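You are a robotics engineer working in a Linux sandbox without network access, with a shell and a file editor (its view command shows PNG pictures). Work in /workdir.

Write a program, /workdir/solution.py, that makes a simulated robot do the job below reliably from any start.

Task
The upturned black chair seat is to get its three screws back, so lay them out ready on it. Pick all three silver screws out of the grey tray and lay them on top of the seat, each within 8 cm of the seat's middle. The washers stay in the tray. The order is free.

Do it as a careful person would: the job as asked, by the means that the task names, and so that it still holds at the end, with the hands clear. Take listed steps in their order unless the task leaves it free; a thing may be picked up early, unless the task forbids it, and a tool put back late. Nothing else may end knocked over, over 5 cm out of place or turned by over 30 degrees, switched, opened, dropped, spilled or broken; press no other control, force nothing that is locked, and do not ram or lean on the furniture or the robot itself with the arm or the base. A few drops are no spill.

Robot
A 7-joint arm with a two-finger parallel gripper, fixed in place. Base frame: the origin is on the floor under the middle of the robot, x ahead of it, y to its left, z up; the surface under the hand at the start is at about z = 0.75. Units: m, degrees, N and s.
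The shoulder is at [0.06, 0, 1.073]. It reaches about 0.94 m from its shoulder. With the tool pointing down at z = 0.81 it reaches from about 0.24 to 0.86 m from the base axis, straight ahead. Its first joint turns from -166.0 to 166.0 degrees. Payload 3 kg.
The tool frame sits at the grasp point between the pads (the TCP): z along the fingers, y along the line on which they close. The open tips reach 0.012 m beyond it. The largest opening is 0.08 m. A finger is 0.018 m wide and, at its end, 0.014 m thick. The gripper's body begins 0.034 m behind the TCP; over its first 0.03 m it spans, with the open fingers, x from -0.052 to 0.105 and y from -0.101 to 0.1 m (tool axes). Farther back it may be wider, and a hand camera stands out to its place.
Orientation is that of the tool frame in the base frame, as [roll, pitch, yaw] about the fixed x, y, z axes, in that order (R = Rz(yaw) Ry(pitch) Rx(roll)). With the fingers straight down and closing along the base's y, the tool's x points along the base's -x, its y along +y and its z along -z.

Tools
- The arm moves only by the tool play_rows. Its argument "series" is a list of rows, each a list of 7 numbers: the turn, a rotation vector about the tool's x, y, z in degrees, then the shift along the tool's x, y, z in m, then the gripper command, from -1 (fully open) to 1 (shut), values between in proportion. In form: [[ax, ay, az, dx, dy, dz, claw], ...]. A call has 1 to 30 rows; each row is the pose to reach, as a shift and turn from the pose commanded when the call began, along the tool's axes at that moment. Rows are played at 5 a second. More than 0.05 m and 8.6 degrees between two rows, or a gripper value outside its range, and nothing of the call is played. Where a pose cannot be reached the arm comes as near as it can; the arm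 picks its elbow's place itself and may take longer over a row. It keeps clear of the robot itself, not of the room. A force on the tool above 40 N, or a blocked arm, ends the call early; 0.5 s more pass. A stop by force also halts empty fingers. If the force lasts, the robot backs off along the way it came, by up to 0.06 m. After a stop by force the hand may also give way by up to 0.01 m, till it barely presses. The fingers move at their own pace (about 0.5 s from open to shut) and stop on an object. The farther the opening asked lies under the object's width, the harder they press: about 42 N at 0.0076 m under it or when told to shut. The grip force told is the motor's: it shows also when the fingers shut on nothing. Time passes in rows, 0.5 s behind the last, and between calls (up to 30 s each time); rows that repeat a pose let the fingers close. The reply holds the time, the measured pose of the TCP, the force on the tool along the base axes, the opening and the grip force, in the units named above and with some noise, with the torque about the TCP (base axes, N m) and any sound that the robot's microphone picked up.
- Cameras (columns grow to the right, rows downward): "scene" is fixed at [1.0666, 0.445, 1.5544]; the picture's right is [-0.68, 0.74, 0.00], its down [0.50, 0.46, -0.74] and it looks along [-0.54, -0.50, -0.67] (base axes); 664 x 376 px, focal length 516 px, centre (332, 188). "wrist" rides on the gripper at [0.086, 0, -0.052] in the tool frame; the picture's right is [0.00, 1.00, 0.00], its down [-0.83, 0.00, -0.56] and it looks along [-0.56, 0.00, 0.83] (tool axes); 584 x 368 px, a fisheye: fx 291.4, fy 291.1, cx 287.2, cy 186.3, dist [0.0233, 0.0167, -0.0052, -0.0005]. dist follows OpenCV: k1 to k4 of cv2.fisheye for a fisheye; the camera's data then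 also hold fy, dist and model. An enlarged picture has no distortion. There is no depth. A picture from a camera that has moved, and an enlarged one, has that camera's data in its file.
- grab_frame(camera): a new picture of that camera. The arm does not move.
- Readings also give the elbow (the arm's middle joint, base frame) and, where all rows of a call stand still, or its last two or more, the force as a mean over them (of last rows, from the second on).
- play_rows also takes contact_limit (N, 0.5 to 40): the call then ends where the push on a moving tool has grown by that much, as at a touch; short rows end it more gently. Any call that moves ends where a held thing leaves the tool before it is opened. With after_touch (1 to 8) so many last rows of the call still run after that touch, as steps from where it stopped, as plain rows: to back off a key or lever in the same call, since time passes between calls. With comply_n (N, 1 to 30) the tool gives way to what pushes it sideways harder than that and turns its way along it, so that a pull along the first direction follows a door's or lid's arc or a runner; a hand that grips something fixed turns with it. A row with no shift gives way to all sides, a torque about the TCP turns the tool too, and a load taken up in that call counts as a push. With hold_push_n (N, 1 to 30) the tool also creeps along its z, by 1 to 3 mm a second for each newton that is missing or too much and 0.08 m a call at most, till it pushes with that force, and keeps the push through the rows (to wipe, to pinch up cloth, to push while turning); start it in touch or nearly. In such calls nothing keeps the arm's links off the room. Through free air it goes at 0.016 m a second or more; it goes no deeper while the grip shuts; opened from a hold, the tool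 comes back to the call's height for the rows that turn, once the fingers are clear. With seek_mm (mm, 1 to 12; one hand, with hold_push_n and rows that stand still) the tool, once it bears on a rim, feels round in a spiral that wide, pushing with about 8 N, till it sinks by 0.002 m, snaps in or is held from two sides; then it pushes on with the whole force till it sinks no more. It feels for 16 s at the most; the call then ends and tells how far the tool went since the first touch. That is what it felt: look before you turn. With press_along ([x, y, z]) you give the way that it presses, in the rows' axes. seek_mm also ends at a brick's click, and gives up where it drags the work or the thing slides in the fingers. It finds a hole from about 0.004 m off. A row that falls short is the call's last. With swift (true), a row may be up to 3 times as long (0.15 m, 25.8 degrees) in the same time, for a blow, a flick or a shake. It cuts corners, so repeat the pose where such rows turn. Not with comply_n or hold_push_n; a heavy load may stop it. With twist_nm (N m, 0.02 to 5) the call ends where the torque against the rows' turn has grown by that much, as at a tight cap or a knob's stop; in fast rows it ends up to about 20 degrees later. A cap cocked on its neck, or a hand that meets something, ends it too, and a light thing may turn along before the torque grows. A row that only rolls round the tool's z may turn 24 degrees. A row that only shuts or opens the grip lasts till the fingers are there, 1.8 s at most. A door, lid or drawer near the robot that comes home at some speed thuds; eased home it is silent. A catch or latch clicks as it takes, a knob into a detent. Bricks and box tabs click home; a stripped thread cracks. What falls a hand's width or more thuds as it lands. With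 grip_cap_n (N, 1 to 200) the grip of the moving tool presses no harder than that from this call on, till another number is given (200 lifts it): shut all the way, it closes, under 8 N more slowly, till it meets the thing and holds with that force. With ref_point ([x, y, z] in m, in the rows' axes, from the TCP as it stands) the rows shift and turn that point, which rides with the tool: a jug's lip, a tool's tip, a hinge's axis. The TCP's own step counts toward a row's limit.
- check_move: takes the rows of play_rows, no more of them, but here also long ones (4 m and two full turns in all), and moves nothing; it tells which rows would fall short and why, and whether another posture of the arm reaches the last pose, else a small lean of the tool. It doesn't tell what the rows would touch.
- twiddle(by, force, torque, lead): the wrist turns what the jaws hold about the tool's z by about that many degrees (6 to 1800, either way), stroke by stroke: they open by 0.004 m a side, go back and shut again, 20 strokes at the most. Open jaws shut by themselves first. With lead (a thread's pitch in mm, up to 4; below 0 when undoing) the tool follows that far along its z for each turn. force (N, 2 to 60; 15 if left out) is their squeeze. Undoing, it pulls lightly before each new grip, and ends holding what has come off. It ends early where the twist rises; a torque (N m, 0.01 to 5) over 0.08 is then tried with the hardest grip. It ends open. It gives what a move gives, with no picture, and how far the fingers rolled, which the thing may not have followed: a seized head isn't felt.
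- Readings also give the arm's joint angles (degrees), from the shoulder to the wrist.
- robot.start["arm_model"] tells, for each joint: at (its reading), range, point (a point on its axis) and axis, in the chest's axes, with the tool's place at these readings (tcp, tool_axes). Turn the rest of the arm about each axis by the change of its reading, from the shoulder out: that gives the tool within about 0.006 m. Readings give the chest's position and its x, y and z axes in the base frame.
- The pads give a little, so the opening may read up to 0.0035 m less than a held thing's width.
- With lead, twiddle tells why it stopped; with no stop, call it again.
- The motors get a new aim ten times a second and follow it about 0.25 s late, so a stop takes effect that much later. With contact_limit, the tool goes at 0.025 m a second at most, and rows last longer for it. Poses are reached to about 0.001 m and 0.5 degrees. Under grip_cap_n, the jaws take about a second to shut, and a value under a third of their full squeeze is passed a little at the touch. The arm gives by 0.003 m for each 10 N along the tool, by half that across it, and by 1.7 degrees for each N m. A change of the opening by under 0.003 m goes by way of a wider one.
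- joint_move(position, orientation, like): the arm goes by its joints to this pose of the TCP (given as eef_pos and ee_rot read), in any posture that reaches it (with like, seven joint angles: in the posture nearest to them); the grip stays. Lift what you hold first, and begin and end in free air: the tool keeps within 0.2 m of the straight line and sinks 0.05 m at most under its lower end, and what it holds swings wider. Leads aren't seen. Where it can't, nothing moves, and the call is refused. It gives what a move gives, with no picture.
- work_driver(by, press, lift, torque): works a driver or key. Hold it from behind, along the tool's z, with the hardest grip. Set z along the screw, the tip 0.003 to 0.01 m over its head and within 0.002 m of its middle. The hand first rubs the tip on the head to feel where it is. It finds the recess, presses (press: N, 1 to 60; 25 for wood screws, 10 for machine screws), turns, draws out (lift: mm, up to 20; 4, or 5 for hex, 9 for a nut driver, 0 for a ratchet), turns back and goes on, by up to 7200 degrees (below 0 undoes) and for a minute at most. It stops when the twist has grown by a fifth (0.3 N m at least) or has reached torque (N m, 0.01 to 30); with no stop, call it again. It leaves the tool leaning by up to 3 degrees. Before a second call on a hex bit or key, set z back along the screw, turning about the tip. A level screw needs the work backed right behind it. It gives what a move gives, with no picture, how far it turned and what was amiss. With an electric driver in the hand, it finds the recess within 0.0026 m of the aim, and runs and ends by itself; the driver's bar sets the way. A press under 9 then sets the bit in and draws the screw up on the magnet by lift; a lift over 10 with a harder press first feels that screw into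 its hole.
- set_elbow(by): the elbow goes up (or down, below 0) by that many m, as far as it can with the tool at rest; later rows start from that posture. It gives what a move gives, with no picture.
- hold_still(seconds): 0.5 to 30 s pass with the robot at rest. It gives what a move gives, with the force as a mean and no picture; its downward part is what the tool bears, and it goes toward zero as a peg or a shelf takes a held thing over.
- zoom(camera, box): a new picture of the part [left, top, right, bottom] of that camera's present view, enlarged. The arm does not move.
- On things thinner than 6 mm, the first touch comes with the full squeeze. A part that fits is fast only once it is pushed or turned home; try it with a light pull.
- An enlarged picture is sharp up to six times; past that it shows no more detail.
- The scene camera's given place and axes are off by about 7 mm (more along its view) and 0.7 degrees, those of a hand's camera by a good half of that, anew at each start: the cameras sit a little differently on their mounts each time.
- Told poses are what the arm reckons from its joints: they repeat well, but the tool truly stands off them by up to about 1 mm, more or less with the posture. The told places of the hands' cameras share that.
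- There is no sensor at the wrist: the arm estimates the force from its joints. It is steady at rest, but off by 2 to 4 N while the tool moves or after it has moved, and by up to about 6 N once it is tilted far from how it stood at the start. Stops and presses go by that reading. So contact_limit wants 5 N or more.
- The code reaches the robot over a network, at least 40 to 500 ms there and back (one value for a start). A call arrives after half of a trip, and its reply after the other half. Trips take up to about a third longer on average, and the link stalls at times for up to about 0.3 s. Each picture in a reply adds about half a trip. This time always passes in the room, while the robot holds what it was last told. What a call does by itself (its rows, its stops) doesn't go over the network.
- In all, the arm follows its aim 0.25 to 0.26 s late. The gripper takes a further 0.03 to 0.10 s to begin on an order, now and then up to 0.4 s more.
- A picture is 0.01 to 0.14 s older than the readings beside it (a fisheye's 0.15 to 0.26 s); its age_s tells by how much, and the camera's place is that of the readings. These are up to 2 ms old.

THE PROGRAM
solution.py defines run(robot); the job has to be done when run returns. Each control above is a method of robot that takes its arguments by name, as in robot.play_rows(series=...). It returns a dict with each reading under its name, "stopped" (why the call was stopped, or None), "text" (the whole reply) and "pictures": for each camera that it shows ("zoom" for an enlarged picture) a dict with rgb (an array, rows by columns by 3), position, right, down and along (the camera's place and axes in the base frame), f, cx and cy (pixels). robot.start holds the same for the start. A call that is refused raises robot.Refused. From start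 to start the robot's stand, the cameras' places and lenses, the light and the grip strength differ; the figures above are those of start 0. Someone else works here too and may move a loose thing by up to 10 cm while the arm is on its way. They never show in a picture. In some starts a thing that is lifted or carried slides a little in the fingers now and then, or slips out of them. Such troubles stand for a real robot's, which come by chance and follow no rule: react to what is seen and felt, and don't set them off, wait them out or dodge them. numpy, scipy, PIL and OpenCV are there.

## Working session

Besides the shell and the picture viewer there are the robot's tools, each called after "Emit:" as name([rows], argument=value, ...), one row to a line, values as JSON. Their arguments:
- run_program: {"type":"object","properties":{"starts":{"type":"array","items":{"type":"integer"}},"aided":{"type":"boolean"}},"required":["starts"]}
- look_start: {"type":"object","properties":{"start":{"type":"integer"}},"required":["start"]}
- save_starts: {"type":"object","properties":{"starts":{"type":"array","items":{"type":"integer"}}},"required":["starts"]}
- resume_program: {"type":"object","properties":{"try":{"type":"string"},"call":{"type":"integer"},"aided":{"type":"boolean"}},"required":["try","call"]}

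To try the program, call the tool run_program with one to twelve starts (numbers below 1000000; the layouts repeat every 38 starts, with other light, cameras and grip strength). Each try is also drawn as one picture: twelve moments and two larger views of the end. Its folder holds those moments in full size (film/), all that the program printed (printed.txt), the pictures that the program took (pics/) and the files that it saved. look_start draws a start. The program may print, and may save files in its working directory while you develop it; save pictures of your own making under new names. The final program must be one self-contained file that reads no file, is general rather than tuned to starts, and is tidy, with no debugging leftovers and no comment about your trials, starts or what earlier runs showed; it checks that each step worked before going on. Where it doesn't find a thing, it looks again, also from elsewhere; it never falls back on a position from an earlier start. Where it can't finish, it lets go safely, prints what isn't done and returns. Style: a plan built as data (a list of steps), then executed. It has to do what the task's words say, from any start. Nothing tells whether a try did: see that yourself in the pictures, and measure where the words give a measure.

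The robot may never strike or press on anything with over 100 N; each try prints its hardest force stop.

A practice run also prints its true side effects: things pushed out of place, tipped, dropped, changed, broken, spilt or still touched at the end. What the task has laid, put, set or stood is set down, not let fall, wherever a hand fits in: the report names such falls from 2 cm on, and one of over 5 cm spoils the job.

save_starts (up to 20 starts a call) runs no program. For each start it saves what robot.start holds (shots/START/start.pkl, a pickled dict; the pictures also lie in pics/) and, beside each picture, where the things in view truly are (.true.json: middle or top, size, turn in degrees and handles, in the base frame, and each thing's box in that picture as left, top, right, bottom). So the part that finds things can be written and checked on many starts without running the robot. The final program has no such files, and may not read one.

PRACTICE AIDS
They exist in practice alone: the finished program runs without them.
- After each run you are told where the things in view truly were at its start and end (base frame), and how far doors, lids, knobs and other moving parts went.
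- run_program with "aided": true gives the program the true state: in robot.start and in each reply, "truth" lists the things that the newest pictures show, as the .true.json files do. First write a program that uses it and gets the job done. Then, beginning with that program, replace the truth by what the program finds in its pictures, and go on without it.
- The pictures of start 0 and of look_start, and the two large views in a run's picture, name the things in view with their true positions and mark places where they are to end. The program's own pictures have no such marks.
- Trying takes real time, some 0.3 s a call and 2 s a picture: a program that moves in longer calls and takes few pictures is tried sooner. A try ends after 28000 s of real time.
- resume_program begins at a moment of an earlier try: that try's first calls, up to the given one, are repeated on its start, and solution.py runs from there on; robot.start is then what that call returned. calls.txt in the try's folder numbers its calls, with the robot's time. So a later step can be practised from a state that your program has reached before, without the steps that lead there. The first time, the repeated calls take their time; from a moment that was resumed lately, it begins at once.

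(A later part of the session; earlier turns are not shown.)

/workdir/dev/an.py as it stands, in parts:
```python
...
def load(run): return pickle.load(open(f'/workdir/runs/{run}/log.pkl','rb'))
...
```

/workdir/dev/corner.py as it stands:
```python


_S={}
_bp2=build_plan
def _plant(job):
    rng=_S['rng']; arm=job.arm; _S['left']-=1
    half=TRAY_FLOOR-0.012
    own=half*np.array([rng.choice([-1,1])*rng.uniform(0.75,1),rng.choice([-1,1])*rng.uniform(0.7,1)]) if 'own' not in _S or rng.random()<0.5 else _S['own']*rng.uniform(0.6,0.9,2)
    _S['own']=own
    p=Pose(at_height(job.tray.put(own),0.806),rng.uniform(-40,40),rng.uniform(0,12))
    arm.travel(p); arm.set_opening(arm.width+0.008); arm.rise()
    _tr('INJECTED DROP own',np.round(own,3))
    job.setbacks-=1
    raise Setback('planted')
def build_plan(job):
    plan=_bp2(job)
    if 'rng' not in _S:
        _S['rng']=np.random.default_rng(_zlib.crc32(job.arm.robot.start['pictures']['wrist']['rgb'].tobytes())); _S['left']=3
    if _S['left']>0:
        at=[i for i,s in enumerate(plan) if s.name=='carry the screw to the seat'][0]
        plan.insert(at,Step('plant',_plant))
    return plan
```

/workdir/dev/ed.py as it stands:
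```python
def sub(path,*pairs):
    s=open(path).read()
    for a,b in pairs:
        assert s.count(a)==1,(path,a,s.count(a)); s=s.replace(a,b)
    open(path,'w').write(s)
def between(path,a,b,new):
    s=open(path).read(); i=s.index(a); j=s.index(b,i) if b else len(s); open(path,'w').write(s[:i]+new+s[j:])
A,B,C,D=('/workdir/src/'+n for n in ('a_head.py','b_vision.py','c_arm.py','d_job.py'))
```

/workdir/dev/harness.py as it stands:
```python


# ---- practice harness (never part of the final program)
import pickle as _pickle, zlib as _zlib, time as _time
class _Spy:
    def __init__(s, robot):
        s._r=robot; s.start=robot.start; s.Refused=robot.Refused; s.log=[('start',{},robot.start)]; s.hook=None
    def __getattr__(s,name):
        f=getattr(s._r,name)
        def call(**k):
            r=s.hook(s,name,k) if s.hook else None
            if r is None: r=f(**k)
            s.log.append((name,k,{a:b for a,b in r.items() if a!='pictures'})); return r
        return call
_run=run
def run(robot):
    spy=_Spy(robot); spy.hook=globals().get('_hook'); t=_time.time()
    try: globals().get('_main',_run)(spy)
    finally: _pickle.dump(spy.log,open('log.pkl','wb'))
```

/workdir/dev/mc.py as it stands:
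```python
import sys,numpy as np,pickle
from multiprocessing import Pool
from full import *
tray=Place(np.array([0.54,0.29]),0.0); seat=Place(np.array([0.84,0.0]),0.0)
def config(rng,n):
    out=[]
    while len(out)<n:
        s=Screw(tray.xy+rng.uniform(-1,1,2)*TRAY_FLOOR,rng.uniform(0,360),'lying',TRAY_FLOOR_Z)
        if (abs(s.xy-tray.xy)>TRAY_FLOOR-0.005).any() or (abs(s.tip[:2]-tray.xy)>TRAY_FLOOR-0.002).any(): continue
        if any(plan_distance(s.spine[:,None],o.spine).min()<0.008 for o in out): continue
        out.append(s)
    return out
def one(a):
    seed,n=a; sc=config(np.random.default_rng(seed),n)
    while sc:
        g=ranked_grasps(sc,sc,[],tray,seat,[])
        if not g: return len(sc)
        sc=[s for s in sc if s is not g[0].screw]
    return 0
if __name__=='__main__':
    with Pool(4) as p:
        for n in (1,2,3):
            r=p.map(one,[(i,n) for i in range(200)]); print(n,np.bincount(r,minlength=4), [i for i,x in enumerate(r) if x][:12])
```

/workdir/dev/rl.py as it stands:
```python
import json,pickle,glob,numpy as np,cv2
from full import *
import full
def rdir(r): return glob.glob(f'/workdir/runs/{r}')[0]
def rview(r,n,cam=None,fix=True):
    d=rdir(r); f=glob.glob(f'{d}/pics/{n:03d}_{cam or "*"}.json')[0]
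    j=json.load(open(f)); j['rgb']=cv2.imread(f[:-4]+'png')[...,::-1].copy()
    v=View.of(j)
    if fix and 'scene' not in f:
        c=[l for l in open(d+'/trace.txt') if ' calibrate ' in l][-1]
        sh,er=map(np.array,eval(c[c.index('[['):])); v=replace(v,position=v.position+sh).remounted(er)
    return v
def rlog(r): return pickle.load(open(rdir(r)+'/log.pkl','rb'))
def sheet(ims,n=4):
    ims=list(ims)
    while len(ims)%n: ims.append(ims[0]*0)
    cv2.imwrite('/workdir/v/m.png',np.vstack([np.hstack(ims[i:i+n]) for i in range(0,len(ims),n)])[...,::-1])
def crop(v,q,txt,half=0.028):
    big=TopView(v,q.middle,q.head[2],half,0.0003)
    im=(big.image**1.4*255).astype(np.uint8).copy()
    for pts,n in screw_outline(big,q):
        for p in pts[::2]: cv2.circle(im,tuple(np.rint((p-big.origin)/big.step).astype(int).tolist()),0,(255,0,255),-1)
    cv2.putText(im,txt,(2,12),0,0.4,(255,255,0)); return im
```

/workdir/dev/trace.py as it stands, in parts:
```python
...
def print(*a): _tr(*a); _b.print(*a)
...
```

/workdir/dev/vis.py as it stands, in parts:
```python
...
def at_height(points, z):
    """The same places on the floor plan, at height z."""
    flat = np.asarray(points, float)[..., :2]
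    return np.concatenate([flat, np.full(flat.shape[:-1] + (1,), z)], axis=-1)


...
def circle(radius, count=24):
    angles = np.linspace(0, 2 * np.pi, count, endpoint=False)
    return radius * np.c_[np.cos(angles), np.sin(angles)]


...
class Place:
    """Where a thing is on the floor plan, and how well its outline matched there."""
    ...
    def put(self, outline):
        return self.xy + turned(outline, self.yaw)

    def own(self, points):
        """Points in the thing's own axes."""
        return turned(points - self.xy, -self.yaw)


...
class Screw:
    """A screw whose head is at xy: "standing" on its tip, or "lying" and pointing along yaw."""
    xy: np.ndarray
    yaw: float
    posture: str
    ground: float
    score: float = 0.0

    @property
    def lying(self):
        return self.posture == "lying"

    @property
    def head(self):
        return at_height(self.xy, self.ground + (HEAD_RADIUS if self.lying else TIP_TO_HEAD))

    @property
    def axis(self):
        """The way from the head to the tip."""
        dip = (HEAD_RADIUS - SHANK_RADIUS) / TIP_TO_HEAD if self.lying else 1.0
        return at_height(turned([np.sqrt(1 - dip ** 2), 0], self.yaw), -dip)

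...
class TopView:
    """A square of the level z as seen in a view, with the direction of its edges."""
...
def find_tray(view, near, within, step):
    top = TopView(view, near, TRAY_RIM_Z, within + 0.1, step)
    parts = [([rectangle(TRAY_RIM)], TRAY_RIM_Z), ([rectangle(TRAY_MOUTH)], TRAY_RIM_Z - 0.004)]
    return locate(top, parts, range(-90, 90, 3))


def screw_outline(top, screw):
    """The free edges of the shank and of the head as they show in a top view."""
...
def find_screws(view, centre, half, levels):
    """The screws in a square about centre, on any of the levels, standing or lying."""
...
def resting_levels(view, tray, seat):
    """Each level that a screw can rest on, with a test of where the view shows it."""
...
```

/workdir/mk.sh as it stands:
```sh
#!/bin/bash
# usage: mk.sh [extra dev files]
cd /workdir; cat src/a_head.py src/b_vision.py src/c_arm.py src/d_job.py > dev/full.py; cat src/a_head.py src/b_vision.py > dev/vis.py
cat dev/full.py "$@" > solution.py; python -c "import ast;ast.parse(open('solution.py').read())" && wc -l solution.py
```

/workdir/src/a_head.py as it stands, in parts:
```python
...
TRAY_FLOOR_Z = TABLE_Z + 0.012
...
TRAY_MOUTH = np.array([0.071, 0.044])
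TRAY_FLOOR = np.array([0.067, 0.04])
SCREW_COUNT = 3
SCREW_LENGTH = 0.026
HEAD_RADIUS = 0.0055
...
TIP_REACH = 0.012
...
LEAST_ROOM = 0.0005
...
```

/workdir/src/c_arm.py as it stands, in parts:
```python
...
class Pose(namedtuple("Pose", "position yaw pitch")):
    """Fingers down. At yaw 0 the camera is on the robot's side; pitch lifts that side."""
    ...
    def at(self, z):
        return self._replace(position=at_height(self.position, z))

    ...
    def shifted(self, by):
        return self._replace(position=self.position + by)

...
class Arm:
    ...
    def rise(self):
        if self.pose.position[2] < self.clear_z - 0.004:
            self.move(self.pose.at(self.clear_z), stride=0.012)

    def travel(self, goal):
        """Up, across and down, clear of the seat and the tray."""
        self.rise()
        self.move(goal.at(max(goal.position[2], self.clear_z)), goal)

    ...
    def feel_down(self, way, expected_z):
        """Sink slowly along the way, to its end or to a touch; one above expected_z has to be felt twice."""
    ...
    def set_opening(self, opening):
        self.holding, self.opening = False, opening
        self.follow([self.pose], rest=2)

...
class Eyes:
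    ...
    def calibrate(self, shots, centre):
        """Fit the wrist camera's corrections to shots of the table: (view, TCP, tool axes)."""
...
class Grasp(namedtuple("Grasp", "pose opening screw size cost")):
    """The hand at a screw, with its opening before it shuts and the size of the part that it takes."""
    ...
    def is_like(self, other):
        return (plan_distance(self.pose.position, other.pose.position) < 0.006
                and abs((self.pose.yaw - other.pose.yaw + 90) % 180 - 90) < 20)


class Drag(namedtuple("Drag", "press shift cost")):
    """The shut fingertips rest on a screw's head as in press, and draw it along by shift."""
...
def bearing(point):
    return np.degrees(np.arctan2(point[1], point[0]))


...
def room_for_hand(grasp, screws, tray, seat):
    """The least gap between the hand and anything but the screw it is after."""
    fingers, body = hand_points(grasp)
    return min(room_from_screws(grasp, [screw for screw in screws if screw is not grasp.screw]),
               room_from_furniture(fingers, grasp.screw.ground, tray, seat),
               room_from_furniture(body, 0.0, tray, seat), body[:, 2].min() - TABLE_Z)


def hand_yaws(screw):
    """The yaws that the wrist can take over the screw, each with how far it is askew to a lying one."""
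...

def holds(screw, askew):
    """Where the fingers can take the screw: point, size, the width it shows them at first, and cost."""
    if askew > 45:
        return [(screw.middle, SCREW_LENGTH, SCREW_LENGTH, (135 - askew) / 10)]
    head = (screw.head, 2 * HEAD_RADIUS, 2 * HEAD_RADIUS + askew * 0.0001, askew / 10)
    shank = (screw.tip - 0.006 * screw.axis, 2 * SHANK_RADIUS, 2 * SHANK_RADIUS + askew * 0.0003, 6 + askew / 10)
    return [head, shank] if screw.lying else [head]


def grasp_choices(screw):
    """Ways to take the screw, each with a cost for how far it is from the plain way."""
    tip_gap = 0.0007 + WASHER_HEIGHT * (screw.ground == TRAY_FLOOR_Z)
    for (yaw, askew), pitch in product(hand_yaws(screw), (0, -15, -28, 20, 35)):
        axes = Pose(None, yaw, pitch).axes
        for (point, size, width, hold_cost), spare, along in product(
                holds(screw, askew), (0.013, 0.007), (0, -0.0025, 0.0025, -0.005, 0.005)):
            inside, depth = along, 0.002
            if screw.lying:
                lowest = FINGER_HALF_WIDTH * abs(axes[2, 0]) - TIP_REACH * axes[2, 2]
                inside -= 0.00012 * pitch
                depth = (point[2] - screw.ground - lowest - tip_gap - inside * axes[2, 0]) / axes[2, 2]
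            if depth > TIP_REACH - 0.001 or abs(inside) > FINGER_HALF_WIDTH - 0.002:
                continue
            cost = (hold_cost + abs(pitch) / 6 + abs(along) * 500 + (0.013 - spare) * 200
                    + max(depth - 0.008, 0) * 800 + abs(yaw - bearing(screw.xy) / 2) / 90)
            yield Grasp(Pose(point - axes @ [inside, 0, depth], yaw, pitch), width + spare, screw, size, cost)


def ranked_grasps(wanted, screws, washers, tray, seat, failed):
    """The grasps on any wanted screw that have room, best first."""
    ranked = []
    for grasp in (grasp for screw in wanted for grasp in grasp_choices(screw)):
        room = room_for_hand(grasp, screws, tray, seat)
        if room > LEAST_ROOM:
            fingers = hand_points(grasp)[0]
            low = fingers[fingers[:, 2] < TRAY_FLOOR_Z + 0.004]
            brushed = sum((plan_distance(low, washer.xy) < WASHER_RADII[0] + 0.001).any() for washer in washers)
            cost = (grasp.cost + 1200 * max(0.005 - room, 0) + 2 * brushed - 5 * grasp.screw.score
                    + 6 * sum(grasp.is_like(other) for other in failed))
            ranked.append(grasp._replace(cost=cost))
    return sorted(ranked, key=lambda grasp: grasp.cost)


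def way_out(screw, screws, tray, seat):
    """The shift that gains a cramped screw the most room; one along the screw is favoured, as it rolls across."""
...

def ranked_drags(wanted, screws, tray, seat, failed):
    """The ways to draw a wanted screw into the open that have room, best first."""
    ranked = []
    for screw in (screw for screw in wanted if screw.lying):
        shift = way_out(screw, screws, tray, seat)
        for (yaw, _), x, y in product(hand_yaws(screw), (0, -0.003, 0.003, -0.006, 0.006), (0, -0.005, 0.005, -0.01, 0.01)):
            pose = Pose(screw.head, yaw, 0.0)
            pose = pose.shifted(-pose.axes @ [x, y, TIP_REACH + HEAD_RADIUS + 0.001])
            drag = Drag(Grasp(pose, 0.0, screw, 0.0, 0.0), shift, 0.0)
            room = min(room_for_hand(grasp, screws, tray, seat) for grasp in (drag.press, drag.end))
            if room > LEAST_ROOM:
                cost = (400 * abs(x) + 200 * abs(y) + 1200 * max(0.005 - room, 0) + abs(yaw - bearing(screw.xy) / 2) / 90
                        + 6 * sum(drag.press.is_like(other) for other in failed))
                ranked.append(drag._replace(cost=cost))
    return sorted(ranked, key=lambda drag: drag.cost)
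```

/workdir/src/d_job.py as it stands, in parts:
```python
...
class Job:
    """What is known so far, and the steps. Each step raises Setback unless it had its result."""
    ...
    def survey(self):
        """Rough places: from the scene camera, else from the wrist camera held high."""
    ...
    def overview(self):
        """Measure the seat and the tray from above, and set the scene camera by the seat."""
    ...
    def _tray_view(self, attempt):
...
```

```bash
cd /workdir && for s in 122 125 126 124; do echo == $s; grep -v -E "overview|lift|carry| lay |calibrate|survey|Setback in 'plant'" runs/016_start$s/trace.txt | cut -c1-200 | head -42; done
```

```text
== 122
[14 find_screw 6s tcp [0.491 0.251 0.89 ] w 0.0799] standing [0.4459 0.2558 0.775 ] yaw -14 s 0.95 grasp yaw 0 p 0 open 0.024 size 0.011 cost -4.6
[17 approach 0s tcp [0.445 0.255 0.845] w 0.0244] 
[20 grip 0s tcp [0.446 0.255 0.788] w 0.0104] 
INJECTED DROP own [-0.048  0.027]
[32 find_screw 6s tcp [0.49  0.252 0.89 ] w 0.0795] standing [0.4652 0.2455 0.775 ] yaw -3 s 0.81 grasp yaw 10 p 0 open 0.024 size 0.011 cost -4.0
[35 approach 0s tcp [0.465 0.246 0.845] w 0.0244] 
[38 grip 0s tcp [0.465 0.245 0.787] w 0.0104] 
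INJECTED DROP own [-0.044  0.025]
[50 find_screw 6s tcp [0.492 0.251 0.89 ] w 0.0799] standing [0.4254 0.2558 0.775 ] yaw 0 s 0.80 grasp yaw 10 p 0 open 0.024 size 0.011 cost -0.3
[53 approach 0s tcp [0.425 0.256 0.846] w 0.0241] 
[56 grip 0s tcp [0.426 0.256 0.787] w 0.0104] 
INJECTED DROP own [-0.049  0.027]
[68 find_screw 7s tcp [0.493 0.252 0.89 ] w 0.0799] DRAG head [0.4234 0.2605] yaw 140 own [-0.027  0.01 ] shift [0.019 0.005 0.   ] hand [0.4234 0.2605 0.786 ] 20
Setback in 'find a screw': the fingers have no room round the screw
[72 draw_out 0s tcp [0.424 0.26  0.791] w 0.0000] 
Setback in 'draw a screw into the open': the screw was not felt at its height
[80 find_screw 5s tcp [0.482 0.229 0.891] w 0.0799] lying [0.42   0.2647 0.7664] yaw 189 s 0.45 grasp yaw -1 p -15 open 0.019 size 0.011 cost 10.8
[83 approach 0s tcp [0.426 0.266 0.845] w 0.0189] 
Setback in 'approach the screw': the screw is not where it was seen
[91 find_screw 7s tcp [0.464 0.289 0.89 ] w 0.0799] DRAG head [0.4172 0.2672] yaw 130 own [-0.032  0.016] shift [-0.01  -0.017  0.   ] hand [0.4172 0.2672 0.786 ] 20
Setback in 'find a screw': the fingers have no room round the screw
[95 draw_out 0s tcp [0.418 0.267 0.79 ] w 0.0000] 
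Setback in 'draw a screw into the open': the screw was not felt at its height
[103 find_screw 7s tcp [0.483 0.276 0.89 ] w 0.0795] DRAG head [0.4298 0.2695] yaw 192 own [-0.019  0.018] shift [ 0.01  -0.017  0.   ] hand [0.4357 0.2708 0.786 ] 12
Setback in 'find a screw': the fingers have no room round the screw
[109 draw_out 0s tcp [0.445 0.254 0.89 ] w 0.0000] 
[113 find_screw 6s tcp [0.483 0.229 0.89 ] w 0.0799] lying [0.4234 0.2602 0.7664] yaw 192 s 0.50 grasp yaw 12 p 0 open 0.018 size 0.011 cost 5.3
[116 approach 0s tcp [0.438 0.263 0.845] w 0.0178] 
[119 grip 0s tcp [0.438 0.263 0.776] w 0.0104] 
[135 inspect 1s tcp [ 0.778 -0.063  0.955] w 0.0799] [('ly', [0.774, -0.103], 0.82)]
[139 find_screw 5s tcp [0.484 0.23  0.89 ] w 0.0799] lying [0.4171 0.2724 0.7664] yaw 281 s 0.66 grasp yaw -69 p 0 open 0.022 size 0.006 cost 10.0
[142 approach 0s tcp [0.42  0.263 0.845] w 0.0218] 
Setback in 'approach the screw': the screw is not where it was seen
[150 find_screw 5s tcp [0.462 0.29  0.889] w 0.0799] lying [0.4149 0.2731 0.7664] yaw 282 s 0.70 grasp yaw -68 p 0 open 0.022 size 0.006 cost 9.8
[153 approach 0s tcp [0.417 0.263 0.845] w 0.0222] 
[156 grip 0s tcp [0.417 0.264 0.777] w 0.0044] 
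[172 inspect 1s tcp [ 0.778 -0.063  0.955] w 0.0799] [('ly', [0.774, -0.104], 0.82), ('ly', [0.776, -0.068], 0.71)]
[235 find_screw 52s tcp [ 0.767 -0.219  0.955] w 0.0799] 
Setback in 'find a screw': no screw to be seen that the fingers can get at
[301 find_screw 54s tcp [ 0.766 -0.22   0.955] w 0.0799] 
Setback in 'find a screw': no screw to be seen that the fingers can get at
[367 find_screw 52s tcp [ 0.767 -0.22   0.955] w 0.0799] 
== 125
[14 find_screw 6s tcp [0.541 0.298 0.889] w 0.0800] standing [0.4952 0.3055 0.775 ] yaw -4 s 0.95 grasp yaw 0 p 0 open 0.024 size 0.011 cost -4.5
[17 approach 0s tcp [0.495 0.306 0.845] w 0.0242] 
[20 grip 0s tcp [0.495 0.305 0.787] w 0.0105] 
INJECTED DROP own [0.053 0.02 ]
[32 find_screw 6s tcp [0.54  0.3   0.891] w 0.0800] standing [0.5155 0.2951 0.775 ] yaw 7 s 0.85 grasp yaw 10 p 0 open 0.024 size 0.011 cost -4.2
[35 approach 0s tcp [0.516 0.295 0.845] w 0.0241] 
[38 grip 0s tcp [0.515 0.295 0.787] w 0.0103] 
INJECTED DROP own [0.054 0.025]
[50 find_screw 6s tcp [0.538 0.299 0.891] w 0.0800] standing [0.4754 0.3057 0.775 ] yaw 2 s 0.88 grasp yaw 20 p 0 open 0.024 size 0.011 cost -4.4
[53 approach 0s tcp [0.476 0.306 0.845] w 0.0240] 
[56 grip 0s tcp [0.475 0.306 0.787] w 0.0102] 
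[75 inspect 1s tcp [ 0.827 -0.016  0.954] w 0.0797] [('ly', [0.817, -0.054], 0.72)]
[79 find_screw 5s tcp [0.532 0.324 0.89 ] w 0.0797] lying [0.547  0.3024 0.7664] yaw 75 s 0.67 grasp yaw 35 p 0 open 0.022 size 0.011 cost 10.5
[82 approach 0s tcp [0.54  0.291 0.845] w 0.0217] 
Setback in 'approach the screw': the screw is not where it was seen
[90 find_screw 5s tcp [0.531 0.277 0.89 ] w 0.0798] lying [0.5466 0.3007 0.7664] yaw 73 s 0.51 grasp yaw 33 p 0 open 0.022 size 0.011 cost 10.1
[92 approach 0s tcp [0.542 0.29  0.845] w 0.0218] 
[95 grip 0s tcp [0.541 0.29  0.776] w 0.0102] 
[111 inspect 1s tcp [ 0.829 -0.016  0.954] w 0.0799] [('ly', [0.817, -0.055], 0.72), ('ly', [0.828, -0.022], 0.7)]
[168 find_screw 50s tcp [ 0.818 -0.172  0.954] w 0.0799] 
Setback in 'find a screw': no screw to be seen that the fingers can get at
[228 find_screw 50s tcp [ 0.819 -0.171  0.954] w 0.0799] 
Setback in 'find a screw': no screw to be seen that the fingers can get at
[288 find_screw 53s tcp [ 0.818 -0.171  0.955] w 0.0799] 
Setback in 'find a screw': no screw to be seen that the fingers can get at
[348 find_screw 50s tcp [ 0.818 -0.172  0.955] w 0.0799] 
Setback in 'find a screw': no screw to be seen that the fingers can get at
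[408 find_screw 50s tcp [ 0.818 -0.172  0.955] w 0.0799] 
Setback in 'find a screw': no screw to be seen that the fingers can get at
[468 find_screw 48s tcp [ 0.819 -0.171  0.955] w 0.0799] 
Setback in 'find a screw': no screw to be seen that the fingers can get at
[528 find_screw 46s tcp [ 0.818 -0.173  0.954] w 0.0799] 
Setback in 'find a screw': no screw to be seen that the fingers can get at
[588 find_screw 46s tcp [ 0.819 -0.171  0.955] w 0.0799] 
Setback in 'find a screw': no screw to be seen that the fingers can get at
[648 find_screw 50s tcp [ 0.818 -0.171  0.956] w 0.0799] 
Setback in 'find a screw': no screw to be seen that the fingers can get at
[708 find_screw 51s tcp [ 0.818 -0.171  0.954] w 0.0799] 
Setback in 'find a screw': no screw to be seen that the fingers can get at
[768 find_screw 58s tcp [ 0.818 -0.173  0.955] w 0.0799] 
Setback in 'find a screw': no screw to be seen that the fingers can get at
[828 find_screw 59s tcp [ 0.818 -0.171  0.955] w 0.0799] 
== 126
[14 find_screw 6s tcp [0.489 0.249 0.89 ] w 0.0801] standing [0.4457 0.2552 0.775 ] yaw -5 s 0.96 grasp yaw 0 p 0 open 0.024 size 0.011 cost -4.6
[17 approach 0s tcp [0.446 0.255 0.845] w 0.0234] 
[20 grip 0s tcp [0.445 0.255 0.787] w 0.0105] 
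INJECTED DROP own [0.048 0.021]
[32 find_screw 6s tcp [0.491 0.248 0.89 ] w 0.0801] standing [0.4257 0.2553 0.775 ] yaw 1 s 0.89 grasp yaw 20 p 0 open 0.024 size 0.011 cost -4.4
[35 approach 0s tcp [0.425 0.256 0.845] w 0.0240] 
[38 grip 0s tcp [0.426 0.255 0.787] w 0.0102] 
INJECTED DROP own [-0.052 -0.023]
[50 find_screw 6s tcp [0.489 0.249 0.89 ] w 0.0801] standing [0.4654 0.2449 0.775 ] yaw 4 s 0.82 grasp yaw 20 p 0 open 0.024 size 0.011 cost -4.1
[53 approach 0s tcp [0.466 0.245 0.846] w 0.0240] 
[56 grip 0s tcp [0.466 0.245 0.788] w 0.0102] 
INJECTED DROP own [ 0.049 -0.027]
[68 find_screw 5s tcp [0.489 0.25  0.89 ] w 0.0798] lying [0.4832 0.2752 0.7664] yaw 337 s 0.83 grasp yaw 87 p 0 open 0.033 size 0.026 cost 8.9
[71 approach 0s tcp [0.483 0.275 0.845] w 0.0327] 
[74 grip 0s tcp [0.483 0.276 0.776] w 0.0249] 
[90 inspect 1s tcp [ 0.778 -0.067  0.955] w 0.0798] [('ly', [0.774, -0.109], 0.61)]
[103 find_screw 20s tcp [0.576 0.167 0.89 ] w 0.0798] DRAG head [0.5066 0.2065] yaw 154 own [ 0.057 -0.043] shift [-0.005  0.019  0.   ] hand [0.5066 0.2065 0.812 ] 14
Setback in 'find a screw': the fingers have no room round the screw
[106 draw_out 0s tcp [0.506 0.207 0.807] w 0.0000] 
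Setback in 'draw a screw into the open': the screw was not felt at its height
[176 find_screw 63s tcp [ 0.766 -0.223  0.955] w 0.0801] 
Setback in 'find a screw': no screw to be seen that the fingers can get at
[192 find_screw 21s tcp [0.546 0.206 0.89 ] w 0.0801] DRAG head [0.5049 0.2162] yaw 160 own [ 0.055 -0.034] shift [-0.01   0.017  0.   ] hand [0.5037 0.2266 0.786 ] -10
Setback in 'find a screw': the fingers have no room round the screw
[198 draw_out 0s tcp [0.493 0.244 0.89 ] w 0.0003] 
[261 find_screw 59s tcp [ 0.766 -0.223  0.956] w 0.0801] 
Setback in 'find a screw': no screw to be seen that the fingers can get at
[277 find_screw 21s tcp [0.566 0.192 0.89 ] w 0.0801] DRAG head [0.5024 0.2152] yaw 159 own [ 0.051 -0.035] shift [-0.01   0.017  0.   ] hand [0.4965 0.2253 0.786 ] -1
Setback in 'find a screw': the fingers have no room round the screw
[283 draw_out 0s tcp [0.486 0.242 0.89 ] w 0.0003] 
[346 find_screw 57s tcp [ 0.766 -0.223  0.955] w 0.0798] 
Setback in 'find a screw': no screw to be seen that the fingers can get at
[362 find_screw 21s tcp [0.546 0.205 0.889] w 0.0798] DRAG head [0.5003 0.2156] yaw 160 own [ 0.05  -0.034] shift [-0.01   0.017  0.   ] hand [0.4964 0.2266 0.786 ] 50
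Setback in 'find a screw': the fingers have no room round the screw
[368 draw_out 0s tcp [0.486 0.244 0.89 ] w 0.0000] 
[431 find_screw 55s tcp [ 0.765 -0.222  0.955] w 0.0801] 
Setback in 'find a screw': no screw to be seen that the fingers can get at
[497 find_screw 54s tcp [ 0.766 -0.223  0.955] w 0.0801] 
Setback in 'find a screw': no screw to be seen that the fingers can get at
[513 find_screw 18s tcp [0.569 0.144 0.89 ] w 0.0801] lying [0.4919 0.2175 0.7664] yaw 144 s 0.50 grasp yaw -76 p 0 open 0.031 size 0.006 cost 18.2
[516 approach 0s tcp [0.485 0.227 0.845] w 0.0315] 
[519 grip 0s tcp [0.485 0.226 0.776] w 0.0045] 
== 124
[14 find_screw 6s tcp [0.538 0.348 0.89 ] w 0.0801] standing [0.4755 0.3545 0.775 ] yaw 5 s 0.95 grasp yaw 10 p 0 open 0.024 size 0.011 cost -4.7
[17 approach 0s tcp [0.476 0.354 0.845] w 0.0235] 
[20 grip 0s tcp [0.476 0.355 0.787] w 0.0101] 
INJECTED DROP own [0.053 0.02 ]
[32 find_screw 6s tcp [0.538 0.347 0.889] w 0.0801] standing [0.4955 0.3547 0.775 ] yaw 12 s 0.93 grasp yaw 0 p 0 open 0.024 size 0.011 cost -4.5
[35 approach 0s tcp [0.496 0.354 0.845] w 0.0241] 
[38 grip 0s tcp [0.496 0.355 0.787] w 0.0104] 
INJECTED DROP own [0.037 0.012]
[50 find_screw 6s tcp [0.539 0.347 0.89 ] w 0.0798] standing [0.5153 0.3446 0.775 ] yaw -2 s 0.71 grasp yaw 20 p 0 open 0.024 size 0.011 cost -3.5
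[53 approach 0s tcp [0.516 0.345 0.844] w 0.0244] 
[56 grip 0s tcp [0.515 0.345 0.788] w 0.0101] 
INJECTED DROP own [0.027 0.01 ]
[68 find_screw 5s tcp [0.54  0.348 0.889] w 0.0798] lying [0.5236 0.3747 0.7664] yaw 274 s 0.78 grasp yaw 94 p 0 open 0.013 size 0.006 cost 16.0
[71 approach 0s tcp [0.525 0.363 0.846] w 0.0129] 
[74 grip 0s tcp [0.524 0.363 0.776] w 0.0045] 
[90 inspect 1s tcp [0.828 0.035 0.956] w 0.0798] [('ly', [0.824, -0.004], 0.87)]
[147 find_screw 54s tcp [ 0.818 -0.121  0.955] w 0.0798] 
Setback in 'find a screw': no screw to be seen that the fingers can get at
[207 find_screw 53s tcp [ 0.819 -0.121  0.956] w 0.0798] 
Setback in 'find a screw': no screw to be seen that the fingers can get at
[214 find_screw 6s tcp [0.533 0.324 0.89 ] w 0.0798] DRAG head [0.5528 0.3702] yaw 132 own [0.053 0.021] shift [-0.01  -0.017  0.   ] hand [0.5472 0.368  0.786 ] 22
Setback in 'find a screw': the fingers have no room round the screw
[220 draw_out 0s tcp [0.538 0.35  0.89 ] w 0.0006] 
[224 find_screw 6s tcp [0.51  0.388 0.89 ] w 0.0798] DRAG head [0.5343 0.3824] yaw 323 own [0.035 0.033] shift [-0.017 -0.01   0.   ] hand [0.5349 0.3724 0.786 ] 3
Setback in 'find a screw': the fingers have no room round the screw
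[230 draw_out 0s tcp [0.518 0.363 0.889] w 0.0000] 
[234 find_screw 5s tcp [0.539 0.35  0.89 ] w 0.0801] lying [0.5312 0.367  0.7664] yaw 304 s 0.75 grasp yaw 94 p 0 open 0.027 size 0.011 cost 3.7
[237 approach 0s tcp [0.526 0.375 0.845] w 0.0269] 
[240 grip 0s tcp [0.525 0.375 0.777] w 0.0098] 
[256 inspect 1s tcp [0.828 0.035 0.955] w 0.0801] [('ly', [0.819, 0.03], 0.87), ('ly', [0.825, -0.004], 0.84)]
[260 find_screw 5s tcp [0.538 0.347 0.888] w 0.0801] lying [0.558  0.3642 0.7664] yaw 233 s 0.83 grasp yaw 13 p 0 open 0.025 size 0.006 cost 16.3
[263 approach 0s tcp [0.549 0.358 0.846] w 0.0249] 
[266 grip 0s tcp [0.549 0.358 0.776] w 0.0045] 
[282 inspect 1s tcp [0.828 0.037 0.954] w 0.0801] [('ly', [0.819, 0.03], 0.88), ('ly', [0.825, -0.004], 0.86), ('ly', [0.831, 0.06], 0.85)]
[285 check_washers 1s tcp [0.553 0.345 0.89 ] w 0.0801] 
[291 inspect 1s tcp [0.829 0.034 0.954] w 0.0801] [('ly', [0.819, 0.03], 0.87), ('ly', [0.825, -0.004], 0.87), ('ly', [0.831, 0.06], 0.85)]
[292 withdraw 0s tcp [0.829 0.035 1.03 ] w 0.0801] 
Done: 3 screws lie on the seat, 3.8, 1.0, 2.6 cm from its middle.
```

```bash
cd /workdir/dev && ls ../runs/016_start125/pics | grep zoom.png | sed -n 6,16p | tr '\n' ' '; ls ../runs/016_start126/pics | grep zoom.png | sed -n 7,16p| tr '\n' ' '; ls ../runs/016_start122/pics | grep zoom.png | sed -n 7,22p| tr '\n' ' '; ls ../runs/016_start124/pics | grep zoom.png | sed -n 7,12p| tr '\n' ' '; python - <<'E'
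from rl import *
import glob
def last(r,lo):
    return min(int(f.split('/')[-1][:3]) for f in glob.glob(f'/workdir/runs/{r}/pics/*_zoom.png') if int(f.split('/')[-1][:3])>lo)
ims=[]
for r,lo,c in (('016_start122',64,(0.45,0.25)),('016_start122',173,(0.45,0.25)),('016_start125',112,(0.5,0.3)),('016_start126',91,(0.45,0.25)),('016_start126',199,(0.45,0.25)),('016_start124',91,(0.5,0.35))):
    n=last(r,lo); v=rview(r,n,'zoom'); t=TopView(v,np.array(c),0.768,0.085,0.0005)
    im=(t.image**1.5*255).astype(np.uint8)[::-1][50:-50].copy(); cv2.putText(im,f'{r[-3:]} {n}',(2,12),0,0.45,(255,255,0)); ims.append(im)
sheet(ims,3)
L=rlog('016_start125')
for i in range(57,62): print(L[i][0],L[i][2]['text'][:330].replace('\n','; '))
E
```

```text
066_zoom.png 092_zoom.png 096_zoom.png 101_zoom.png 108_zoom.png 134_zoom.png 137_zoom.png 141_zoom.png 144_zoom.png 148_zoom.png 151_zoom.png 081_zoom.png 086_zoom.png 108_zoom.png 112_zoom.png 115_zoom.png 119_zoom.png 122_zoom.png 135_zoom.png 139_zoom.png 142_zoom.png 081_zoom.png 096_zoom.png 101_zoom.png 109_zoom.png 123_zoom.png 135_zoom.png 140_zoom.png 160_zoom.png 163_zoom.png 168_zoom.png 175_zoom.png 200_zoom.png 203_zoom.png 206_zoom.png 210_zoom.png 213_zoom.png 081_zoom.png 086_zoom.png 108_zoom.png 111_zoom.png 115_zoom.png 119_zoom.png play_rows clock: 122.2; eef_pos: [0.4759, 0.3053, 0.8241]; ee_rot: [179.8, 0.2, -160.1]; wrist_force: [0.8, -0.5, -1.3]; torque: [-0.25, 0.05, -0.14]; width: 0.0102; finger_force: 18.0; joint angles: [18.6, 21.1, 16.2, 134.0, -13.0, 26.0, 25.6]; elbow: [0.2309, 0.0821, 1.339]; joints allow a turn about the tool's z of: [140.0, -270.0]; chest positi
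play_rows clock: 124.3; eef_pos: [0.4759, 0.3061, 0.8749]; ee_rot: [-179.9, -0.1, -160.1]; wrist_force: [0.9, 0.6, -1.4]; torque: [-0.25, 0.14, 0.09]; width: 0.0102; finger_force: 17.6; joint angles: [16.8, 14.1, 19.0, 134.1, -8.5, 33.0, 22.5]; elbow: [0.1981, 0.0698, 1.361]; joints allow a turn about the tool's z of: [100.0, -260.0]; chest positio
play_rows clock: 126.8; eef_pos: [0.549, 0.3221, 0.8104]; ee_rot: [179.5, -5.9, 169.8]; wrist_force: [-0.4, 0.5, 0.5]; torque: [-0.26, 0.0, 0.06]; width: 0.0101; finger_force: 17.3; joint angles: [19.8, 32.0, 12.8, 115.9, -4.2, 37.0, 44.6]; elbow: [0.2759, 0.0969, 1.298]; joints allow a turn about the tool's z of: [110.0, -290.0]; chest position: [
play_rows clock: 128.4; eef_pos: [0.5491, 0.3223, 0.8111]; ee_rot: [-180.0, -6.0, 169.7]; wrist_force: [1.6, 0.6, -0.4]; mean force: [1.33, 0.68, -0.53]; torque: [-0.3, 0.2, -0.03]; width: 0.01; finger_force: 21.5; joint angles: [20.1, 32.0, 12.6, 115.5, -4.4, 37.7, 45.0]; elbow: [0.2749, 0.098, 1.2981]; joints allow a turn about the tool's z of: [
play_rows clock: 130.6; eef_pos: [0.5491, 0.3224, 0.8748]; ee_rot: [-180.0, -6.0, 169.7]; wrist_force: [0.2, 1.0, 0.6]; torque: [-0.34, -0.15, 0.19]; width: 0.01; finger_force: 20.4; joint angles: [19.1, 24.6, 13.9, 116.0, -2.4, 44.5, 44.1]; elbow: [0.246, 0.0859, 1.3271]; joints allow a turn about the tool's z of: [80.0, -290.0]; chest position: [
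```

View /workdir/v/m.png

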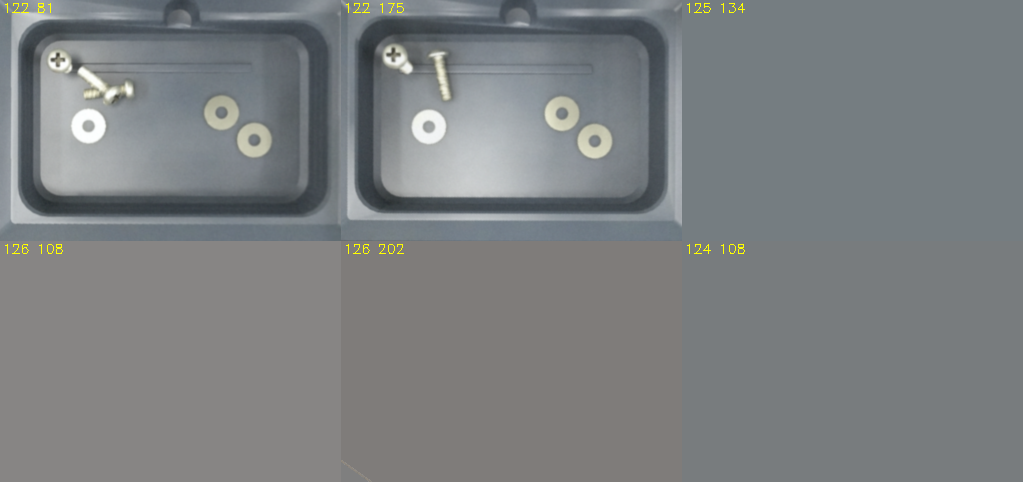

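```bash
cd /workdir/dev && cat >> rl.py <<'E'
def trayviews(r,c):
    out=[]
    for f in sorted(glob.glob(f'/workdir/runs/{r}/pics/*_zoom.json')):
        j=json.load(open(f)); p=np.array(j['position']); a=np.array(j['along'])
        hit=p[:2]+a[:2]*(0.762-p[2])/a[2]
        if p[2]>0.93 and np.linalg.norm(hit-c)<0.05: out.append(int(f.split('/')[-1].split('_')[0]))
    return out
def traytile(r,n,c,det=True):
    v=rview(r,n,'zoom'); t=TopView(v,np.array(c),0.768,0.085,0.0005)
    im=(t.image**1.5*255).astype(np.uint8).copy()
    if det:
        tray=find_tray(v,np.array(c),0.02,0.001); seat=Place(np.array(c)+[0.328,-0.318],0.0)
        for q in find_screws(v,tray.xy,0.09,resting_levels(v,tray,seat)):
            print(r,n,q.posture,np.round(tray.own(q.xy),3),round(q.yaw),q.ground,round(q.score,2))
            for pts,_ in screw_outline(t,q):
                for p in pts[::2]: cv2.circle(im,tuple(np.rint((p-t.origin)/t.step).astype(int).tolist()),0,(255,0,255),-1)
    im=im[::-1][50:-50].copy(); cv2.putText(im,f'{r[-3:]} {n}',(2,12),0,0.45,(255,255,0)); return im
E
python - <<'E'
from rl import *
ims=[]
for r,c,ks in (('016_start125',(0.5,0.3),(3,5,6)),('016_start126',(0.45,0.25),(4,5,6,8)),('016_start124',(0.5,0.35),(4,5))):
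    ns=trayviews(r,np.array(c)); print(r,ns[:14])
    ims+=[traytile(r,ns[k],c) for k in ks]
sheet(ims,3)
E
```

```text
016_start125 [15, 38, 61, 96, 108, 137, 141, 204, 207, 269, 272, 333, 336, 396]
016_start125 96 standing [0.05  0.027] 4 0.762 0.93
016_start125 96 lying [ 0.045 -0.008] 75 0.762 0.68
016_start125 137 standing [0.05  0.027] 6 0.762 0.95
016_start125 141 standing [0.05  0.027] 5 0.762 0.95
016_start126 [15, 37, 59, 81, 112, 115, 135, 139, 142, 212, 215, 233, 237, 304]
016_start126 112 lying [ 0.057 -0.037] 157 0.762 0.88
016_start126 112 standing [-0.054 -0.021] -1 0.762 0.67
016_start126 115 lying [ 0.057 -0.036] 157 0.762 0.89
016_start126 115 standing [-0.054 -0.021] -2 0.762 0.69
016_start126 135 lying [ 0.057 -0.037] 155 0.762 0.89
016_start126 135 standing [-0.053 -0.021] -2 0.762 0.69
016_start126 142 lying [ 0.057 -0.037] 155 0.762 0.89
016_start126 142 standing [-0.053 -0.021] 4 0.762 0.68
016_start124 [15, 37, 59, 81, 111, 115, 179, 182, 244, 255, 266, 293, 320]
016_start124 111 lying [0.066 0.033] 231 0.762 0.76
016_start124 111 lying [0.039 0.037] 316 0.762 0.68
016_start124 115 lying [0.066 0.033] 231 0.762 0.79
016_start124 115 lying [0.039 0.036] 316 0.762 0.7
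```

View /workdir/v/m.png

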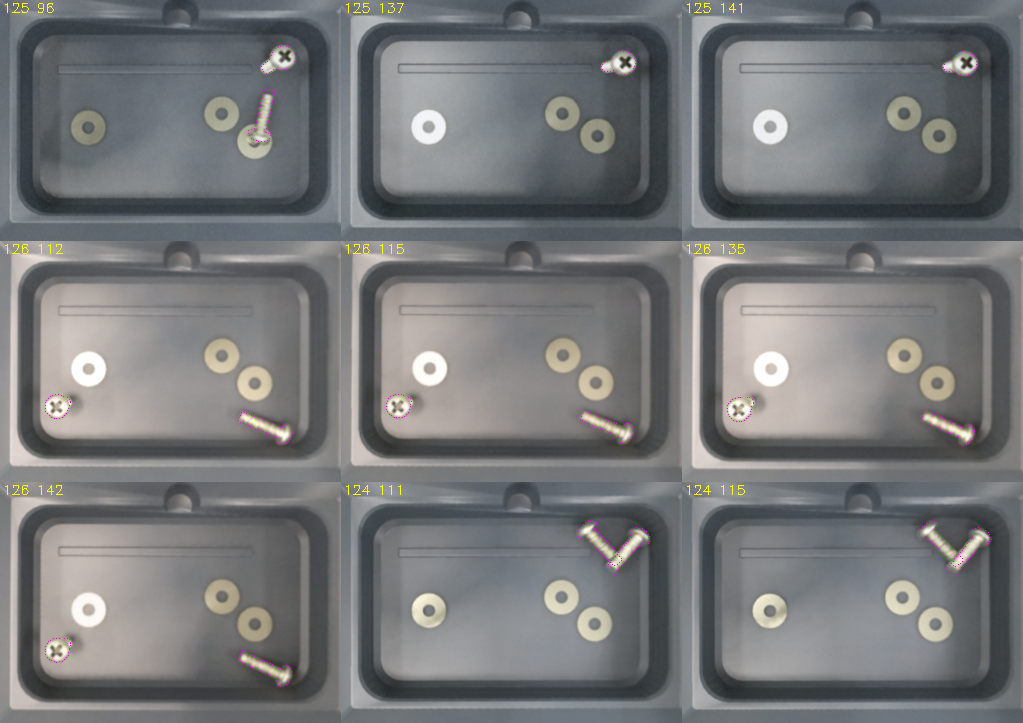

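```bash
cd /workdir/dev && cat > probe.py <<'E'


def _main(robot):
    job=Job(robot); job.survey(); job.calibrate(); job.overview(); arm=job.arm
    for axis,edges in ((1,(0.038,0.041,0.043,0.045,0.047,0.05)),(0,(0.065,0.068,0.070,0.072,0.074,0.077))):
        for e in edges:
            job._tray_view(0); t=job.tray
            own=np.array([0.03,e-0.009]) if axis==1 else np.array([-(e-0.009),0.02])
            p=Pose(at_height(t.put(own),0.82),t.yaw+(90 if axis==1 else 0),0)
            arm.opening=0; arm.travel(p); arm.set_opening(0.0)
            touched=arm.feel_down([p.at(0.772)],np.inf)
            print(axis,e,'tray',np.round(t.xy,4),round(t.yaw,1),'tip z',round(arm.pose.position[2]-0.012,4),touched,np.round(arm.pose.position[:2]-p.position[:2],4),robot.log[-1][2]['wrist_force'])
            arm.rise()
E
cd ..; ./mk.sh dev/probe.py dev/harness.py
```

```text
1225 solution.py
```

Emit:
run_program(starts=[127], aided=true)

```text
start 127: the program ran to its end; ended at 210 s after 94 calls; force stops 0; side effects: none; picture: runs/017_start127/film.png
truly, at the start (base frame, m): screw middle [0.425, 0.305, 0.775], turned -90.0 degrees; chair seat centre top [0.793, -0.033, 0.83], turned -90.0 degrees; screw middle [0.445, 0.305, 0.775], turned -90.0 degrees; screw middle [0.465, 0.295, 0.775], turned -90.0 degrees; chair seat middle [0.778, -0.018, 0.79], turned -90.0 degrees; washer middle [0.493, 0.289, 0.763], turned -50.0 degrees; flat screwdriver middle [0.768, -0.292, 0.764], turned 6.0 degrees; washer middle [0.476, 0.303, 0.763], turned -70.0 degrees; screw tray middle [0.45, 0.3, 0.77], turned -90.0 degrees; washer middle [0.408, 0.296, 0.763], turned -30.0 degrees; washer middle [0.767, 0.266, 0.751], turned -90.0 degrees
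truly, at the end (base frame, m): screw middle [0.426, 0.306, 0.775], turned -90.0 degrees; chair seat centre top [0.793, -0.033, 0.83], turned -90.0 degrees; screw middle [0.446, 0.306, 0.775], turned -90.0 degrees; screw middle [0.466, 0.296, 0.775], turned -90.0 degrees; washer middle [0.408, 0.297, 0.763], turned -30.0 degrees; screw tray middle [0.451, 0.301, 0.77], turned -90.0 degrees; washer middle [0.477, 0.304, 0.763], turned -70.0 degrees; washer middle [0.494, 0.29, 0.763], turned -50.0 degrees; cross-head screwdriver middle [0.616, 0.35, 0.764], turned -95.0 degrees; washer middle [0.767, 0.266, 0.751], turned -90.0 degrees
1 0.038 tray [0.45   0.3005] 0.0 tip z 0.7623 True [0.0004 0.0001] [-0.2, -1.1, -0.6]
1 0.041 tray [0.45   0.3005] 0.0 tip z 0.7623 True [0.0001 0.0005] [0.6, -1.3, 0.3]
1 0.043 tray [0.45   0.3005] 0.0 tip z 0.783 True [-0.0003 -0.0003] [-0.4, -2.0, 0.0]
1 0.045 tray [0.45   0.3005] 0.0 tip z 0.7843 True [ 0.0002 -0.0001] [0.2, -2.1, 1.3]
1 0.047 tray [0.45   0.3005] 0.0 tip z 0.7854 True [0.0001 0.0004] [-0.9, -0.4, 0.0]
1 0.05 tray [0.45   0.3005] 0.0 tip z 0.7864 True [ 0.0001 -0.0002] [-0.9, -2.6, 1.3]
0 0.065 tray [0.45   0.3005] 0.0 tip z 0.7622 True [-0.0001  0.0008] [-1.1, -1.8, 0.3]
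0 0.068 tray [0.4502 0.3015] 0.0 tip z 0.7622 True [-0.0003  0.0002] [-0.9, -1.9, 1.3]
0 0.07 tray [0.4502 0.3015] 0.0 tip z 0.7833 True [0.0002 0.0002] [-1.8, -1.4, 1.4]
0 0.072 tray [0.4502 0.3014] 0.0 tip z 0.7842 True [0.0001 0.0004] [1.6, -1.4, -1.8]
0 0.074 tray [0.4502 0.3014] 0.0 tip z 0.7851 True [0.0001 0.0006] [-1.2, -1.2, 0.5]
0 0.077 tray [0.4502 0.3014] 0.0 tip z 0.7863 True [0.0003 0.0001] [-1.6, -1.5, 1.3]
```

```bash
cd /workdir/dev && python - <<'E'
from ed import *
sub(A,('TRAY_FLOOR = np.array([0.067, 0.04])','TRAY_FLOOR = np.array([0.068, 0.041])'),
('''    @property
    def axis(self):''','''    @property
    def top(self):
        return at_height(self.xy, self.ground + (2 * HEAD_RADIUS if self.lying else SCREW_LENGTH))

    @property
    def axis(self):'''))
between(C,'def ranked_drags',None,'''def ranked_drags(wanted, screws, tray, seat, failed):
    """The ways to draw a wanted screw into the open that have room, best first. A standing one tips over."""
    ranked = []
    for screw in wanted:
        shift = way_out(screw, screws, tray, seat)
        for (yaw, _), x, y in product(hand_yaws(screw), np.linspace(-0.006, 0.006, 5), np.linspace(-0.01, 0.01, 5)):
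            over = Pose(screw.top, yaw, 0.0)
            press = Grasp(over.shifted(-over.axes @ [x, y, TIP_REACH + 0.001]), 0.0, screw, 0.0, 0.0)
            drag = Drag(press, shift, 400 * abs(x) + 200 * abs(y) + wrist_cost(yaw, screw))
            room = min(room_for_hand(grasp, screws, tray, seat) for grasp in (press, drag.end))
            if room > LEAST_ROOM:
                ranked.append(drag._replace(cost=drag.cost + risk(press, room, failed)))
    return sorted(ranked, key=lambda drag: drag.cost)
''')
sub(C,('''def holds(screw, askew):''','''def wrist_cost(yaw, screw):
    return abs(yaw - bearing(screw.xy) / 2) / 90


def risk(grasp, room, failed):
    """The cost of little room, of a poor sighting and of like tries that came to nothing."""
    return 1200 * max(0.005 - room, 0) - 5 * grasp.screw.score + 6 * sum(grasp.is_like(other) for other in failed)


def holds(screw, askew):'''),
('''+ max(depth - 0.008, 0) * 800 + abs(yaw - bearing(screw.xy) / 2) / 90)''','''+ max(depth - 0.008, 0) * 800 + wrist_cost(yaw, screw))'''),
('''            cost = (grasp.cost + 1200 * max(0.005 - room, 0) + 2 * brushed - 5 * grasp.screw.score
                    + 6 * sum(grasp.is_like(other) for other in failed))
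            ranked.append(grasp._replace(cost=cost))
''','''            ranked.append(grasp._replace(cost=grasp.cost + 2 * brushed + risk(grasp, room, failed)))
'''))
sub('corner.py',('0.806),rng.uniform(-40,40),rng.uniform(0,12))','0.816),rng.uniform(-40,40),rng.uniform(0,8))'))
E
cd ..; ./mk.sh dev/trace.py dev/corner.py dev/harness.py; cd dev; cat > mc4.py <<'E'
from mc import *
import time
t=time.time()
for own in ((0.05,0.027),(-0.054,-0.021),(0.06,0.034),(0.06,-0.034),(0.0,0.035)):
    sc=[Screw(tray.put(np.array(own)),0.,'standing',TRAY_FLOOR_Z)]
    g=ranked_grasps(sc,sc,[],tray,seat,[]); d=ranked_drags(sc,sc,tray,seat,[])
    print(own,len(g),len(d),d and (np.round(d[0].shift,3),np.round(tray.own(d[0].press.pose.position[:2]),3),round(d[0].press.pose.yaw)))
for own,yaw in (((0.057,-0.037),157),((0.066,0.033),231),((0.039,0.037),316)):
    sc=[Screw(tray.put(np.array(own)),yaw,'lying',TRAY_FLOOR_Z)]
    g=ranked_grasps(sc,sc,[],tray,seat,[]); d=ranked_drags(sc,sc,tray,seat,[])
    print(own,len(g),len(d),d and (np.round(d[0].shift,3),np.round(tray.own(d[0].press.pose.position[:2]),3),round(d[0].press.pose.yaw)))
print(time.time()-t)
E
python mc4.py
```

```text
1259 solution.py
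(0.05, 0.027) 0 0 []
(-0.054, -0.021) 0 0 []
(0.06, 0.034) 0 0 []
(0.06, -0.034) 0 0 []
(0.0, 0.035) 0 0 []
(0.057, -0.037) 0 0 []
(0.066, 0.033) 0 0 []
(0.039, 0.037) 0 0 []
5.606402635574341Traceback (most recent call last):
  File "<stdin>", line 2, in <module>
  File "/workdir/dev/ed.py", line 4, in sub
    assert s.count(a)==1,(path,a,s.count(a)); s=s.replace(a,b)
           ^^^^^^^^^^^^^
AssertionError: ('/workdir/src/a_head.py', '    @property\n    def axis(self):', 0)
```

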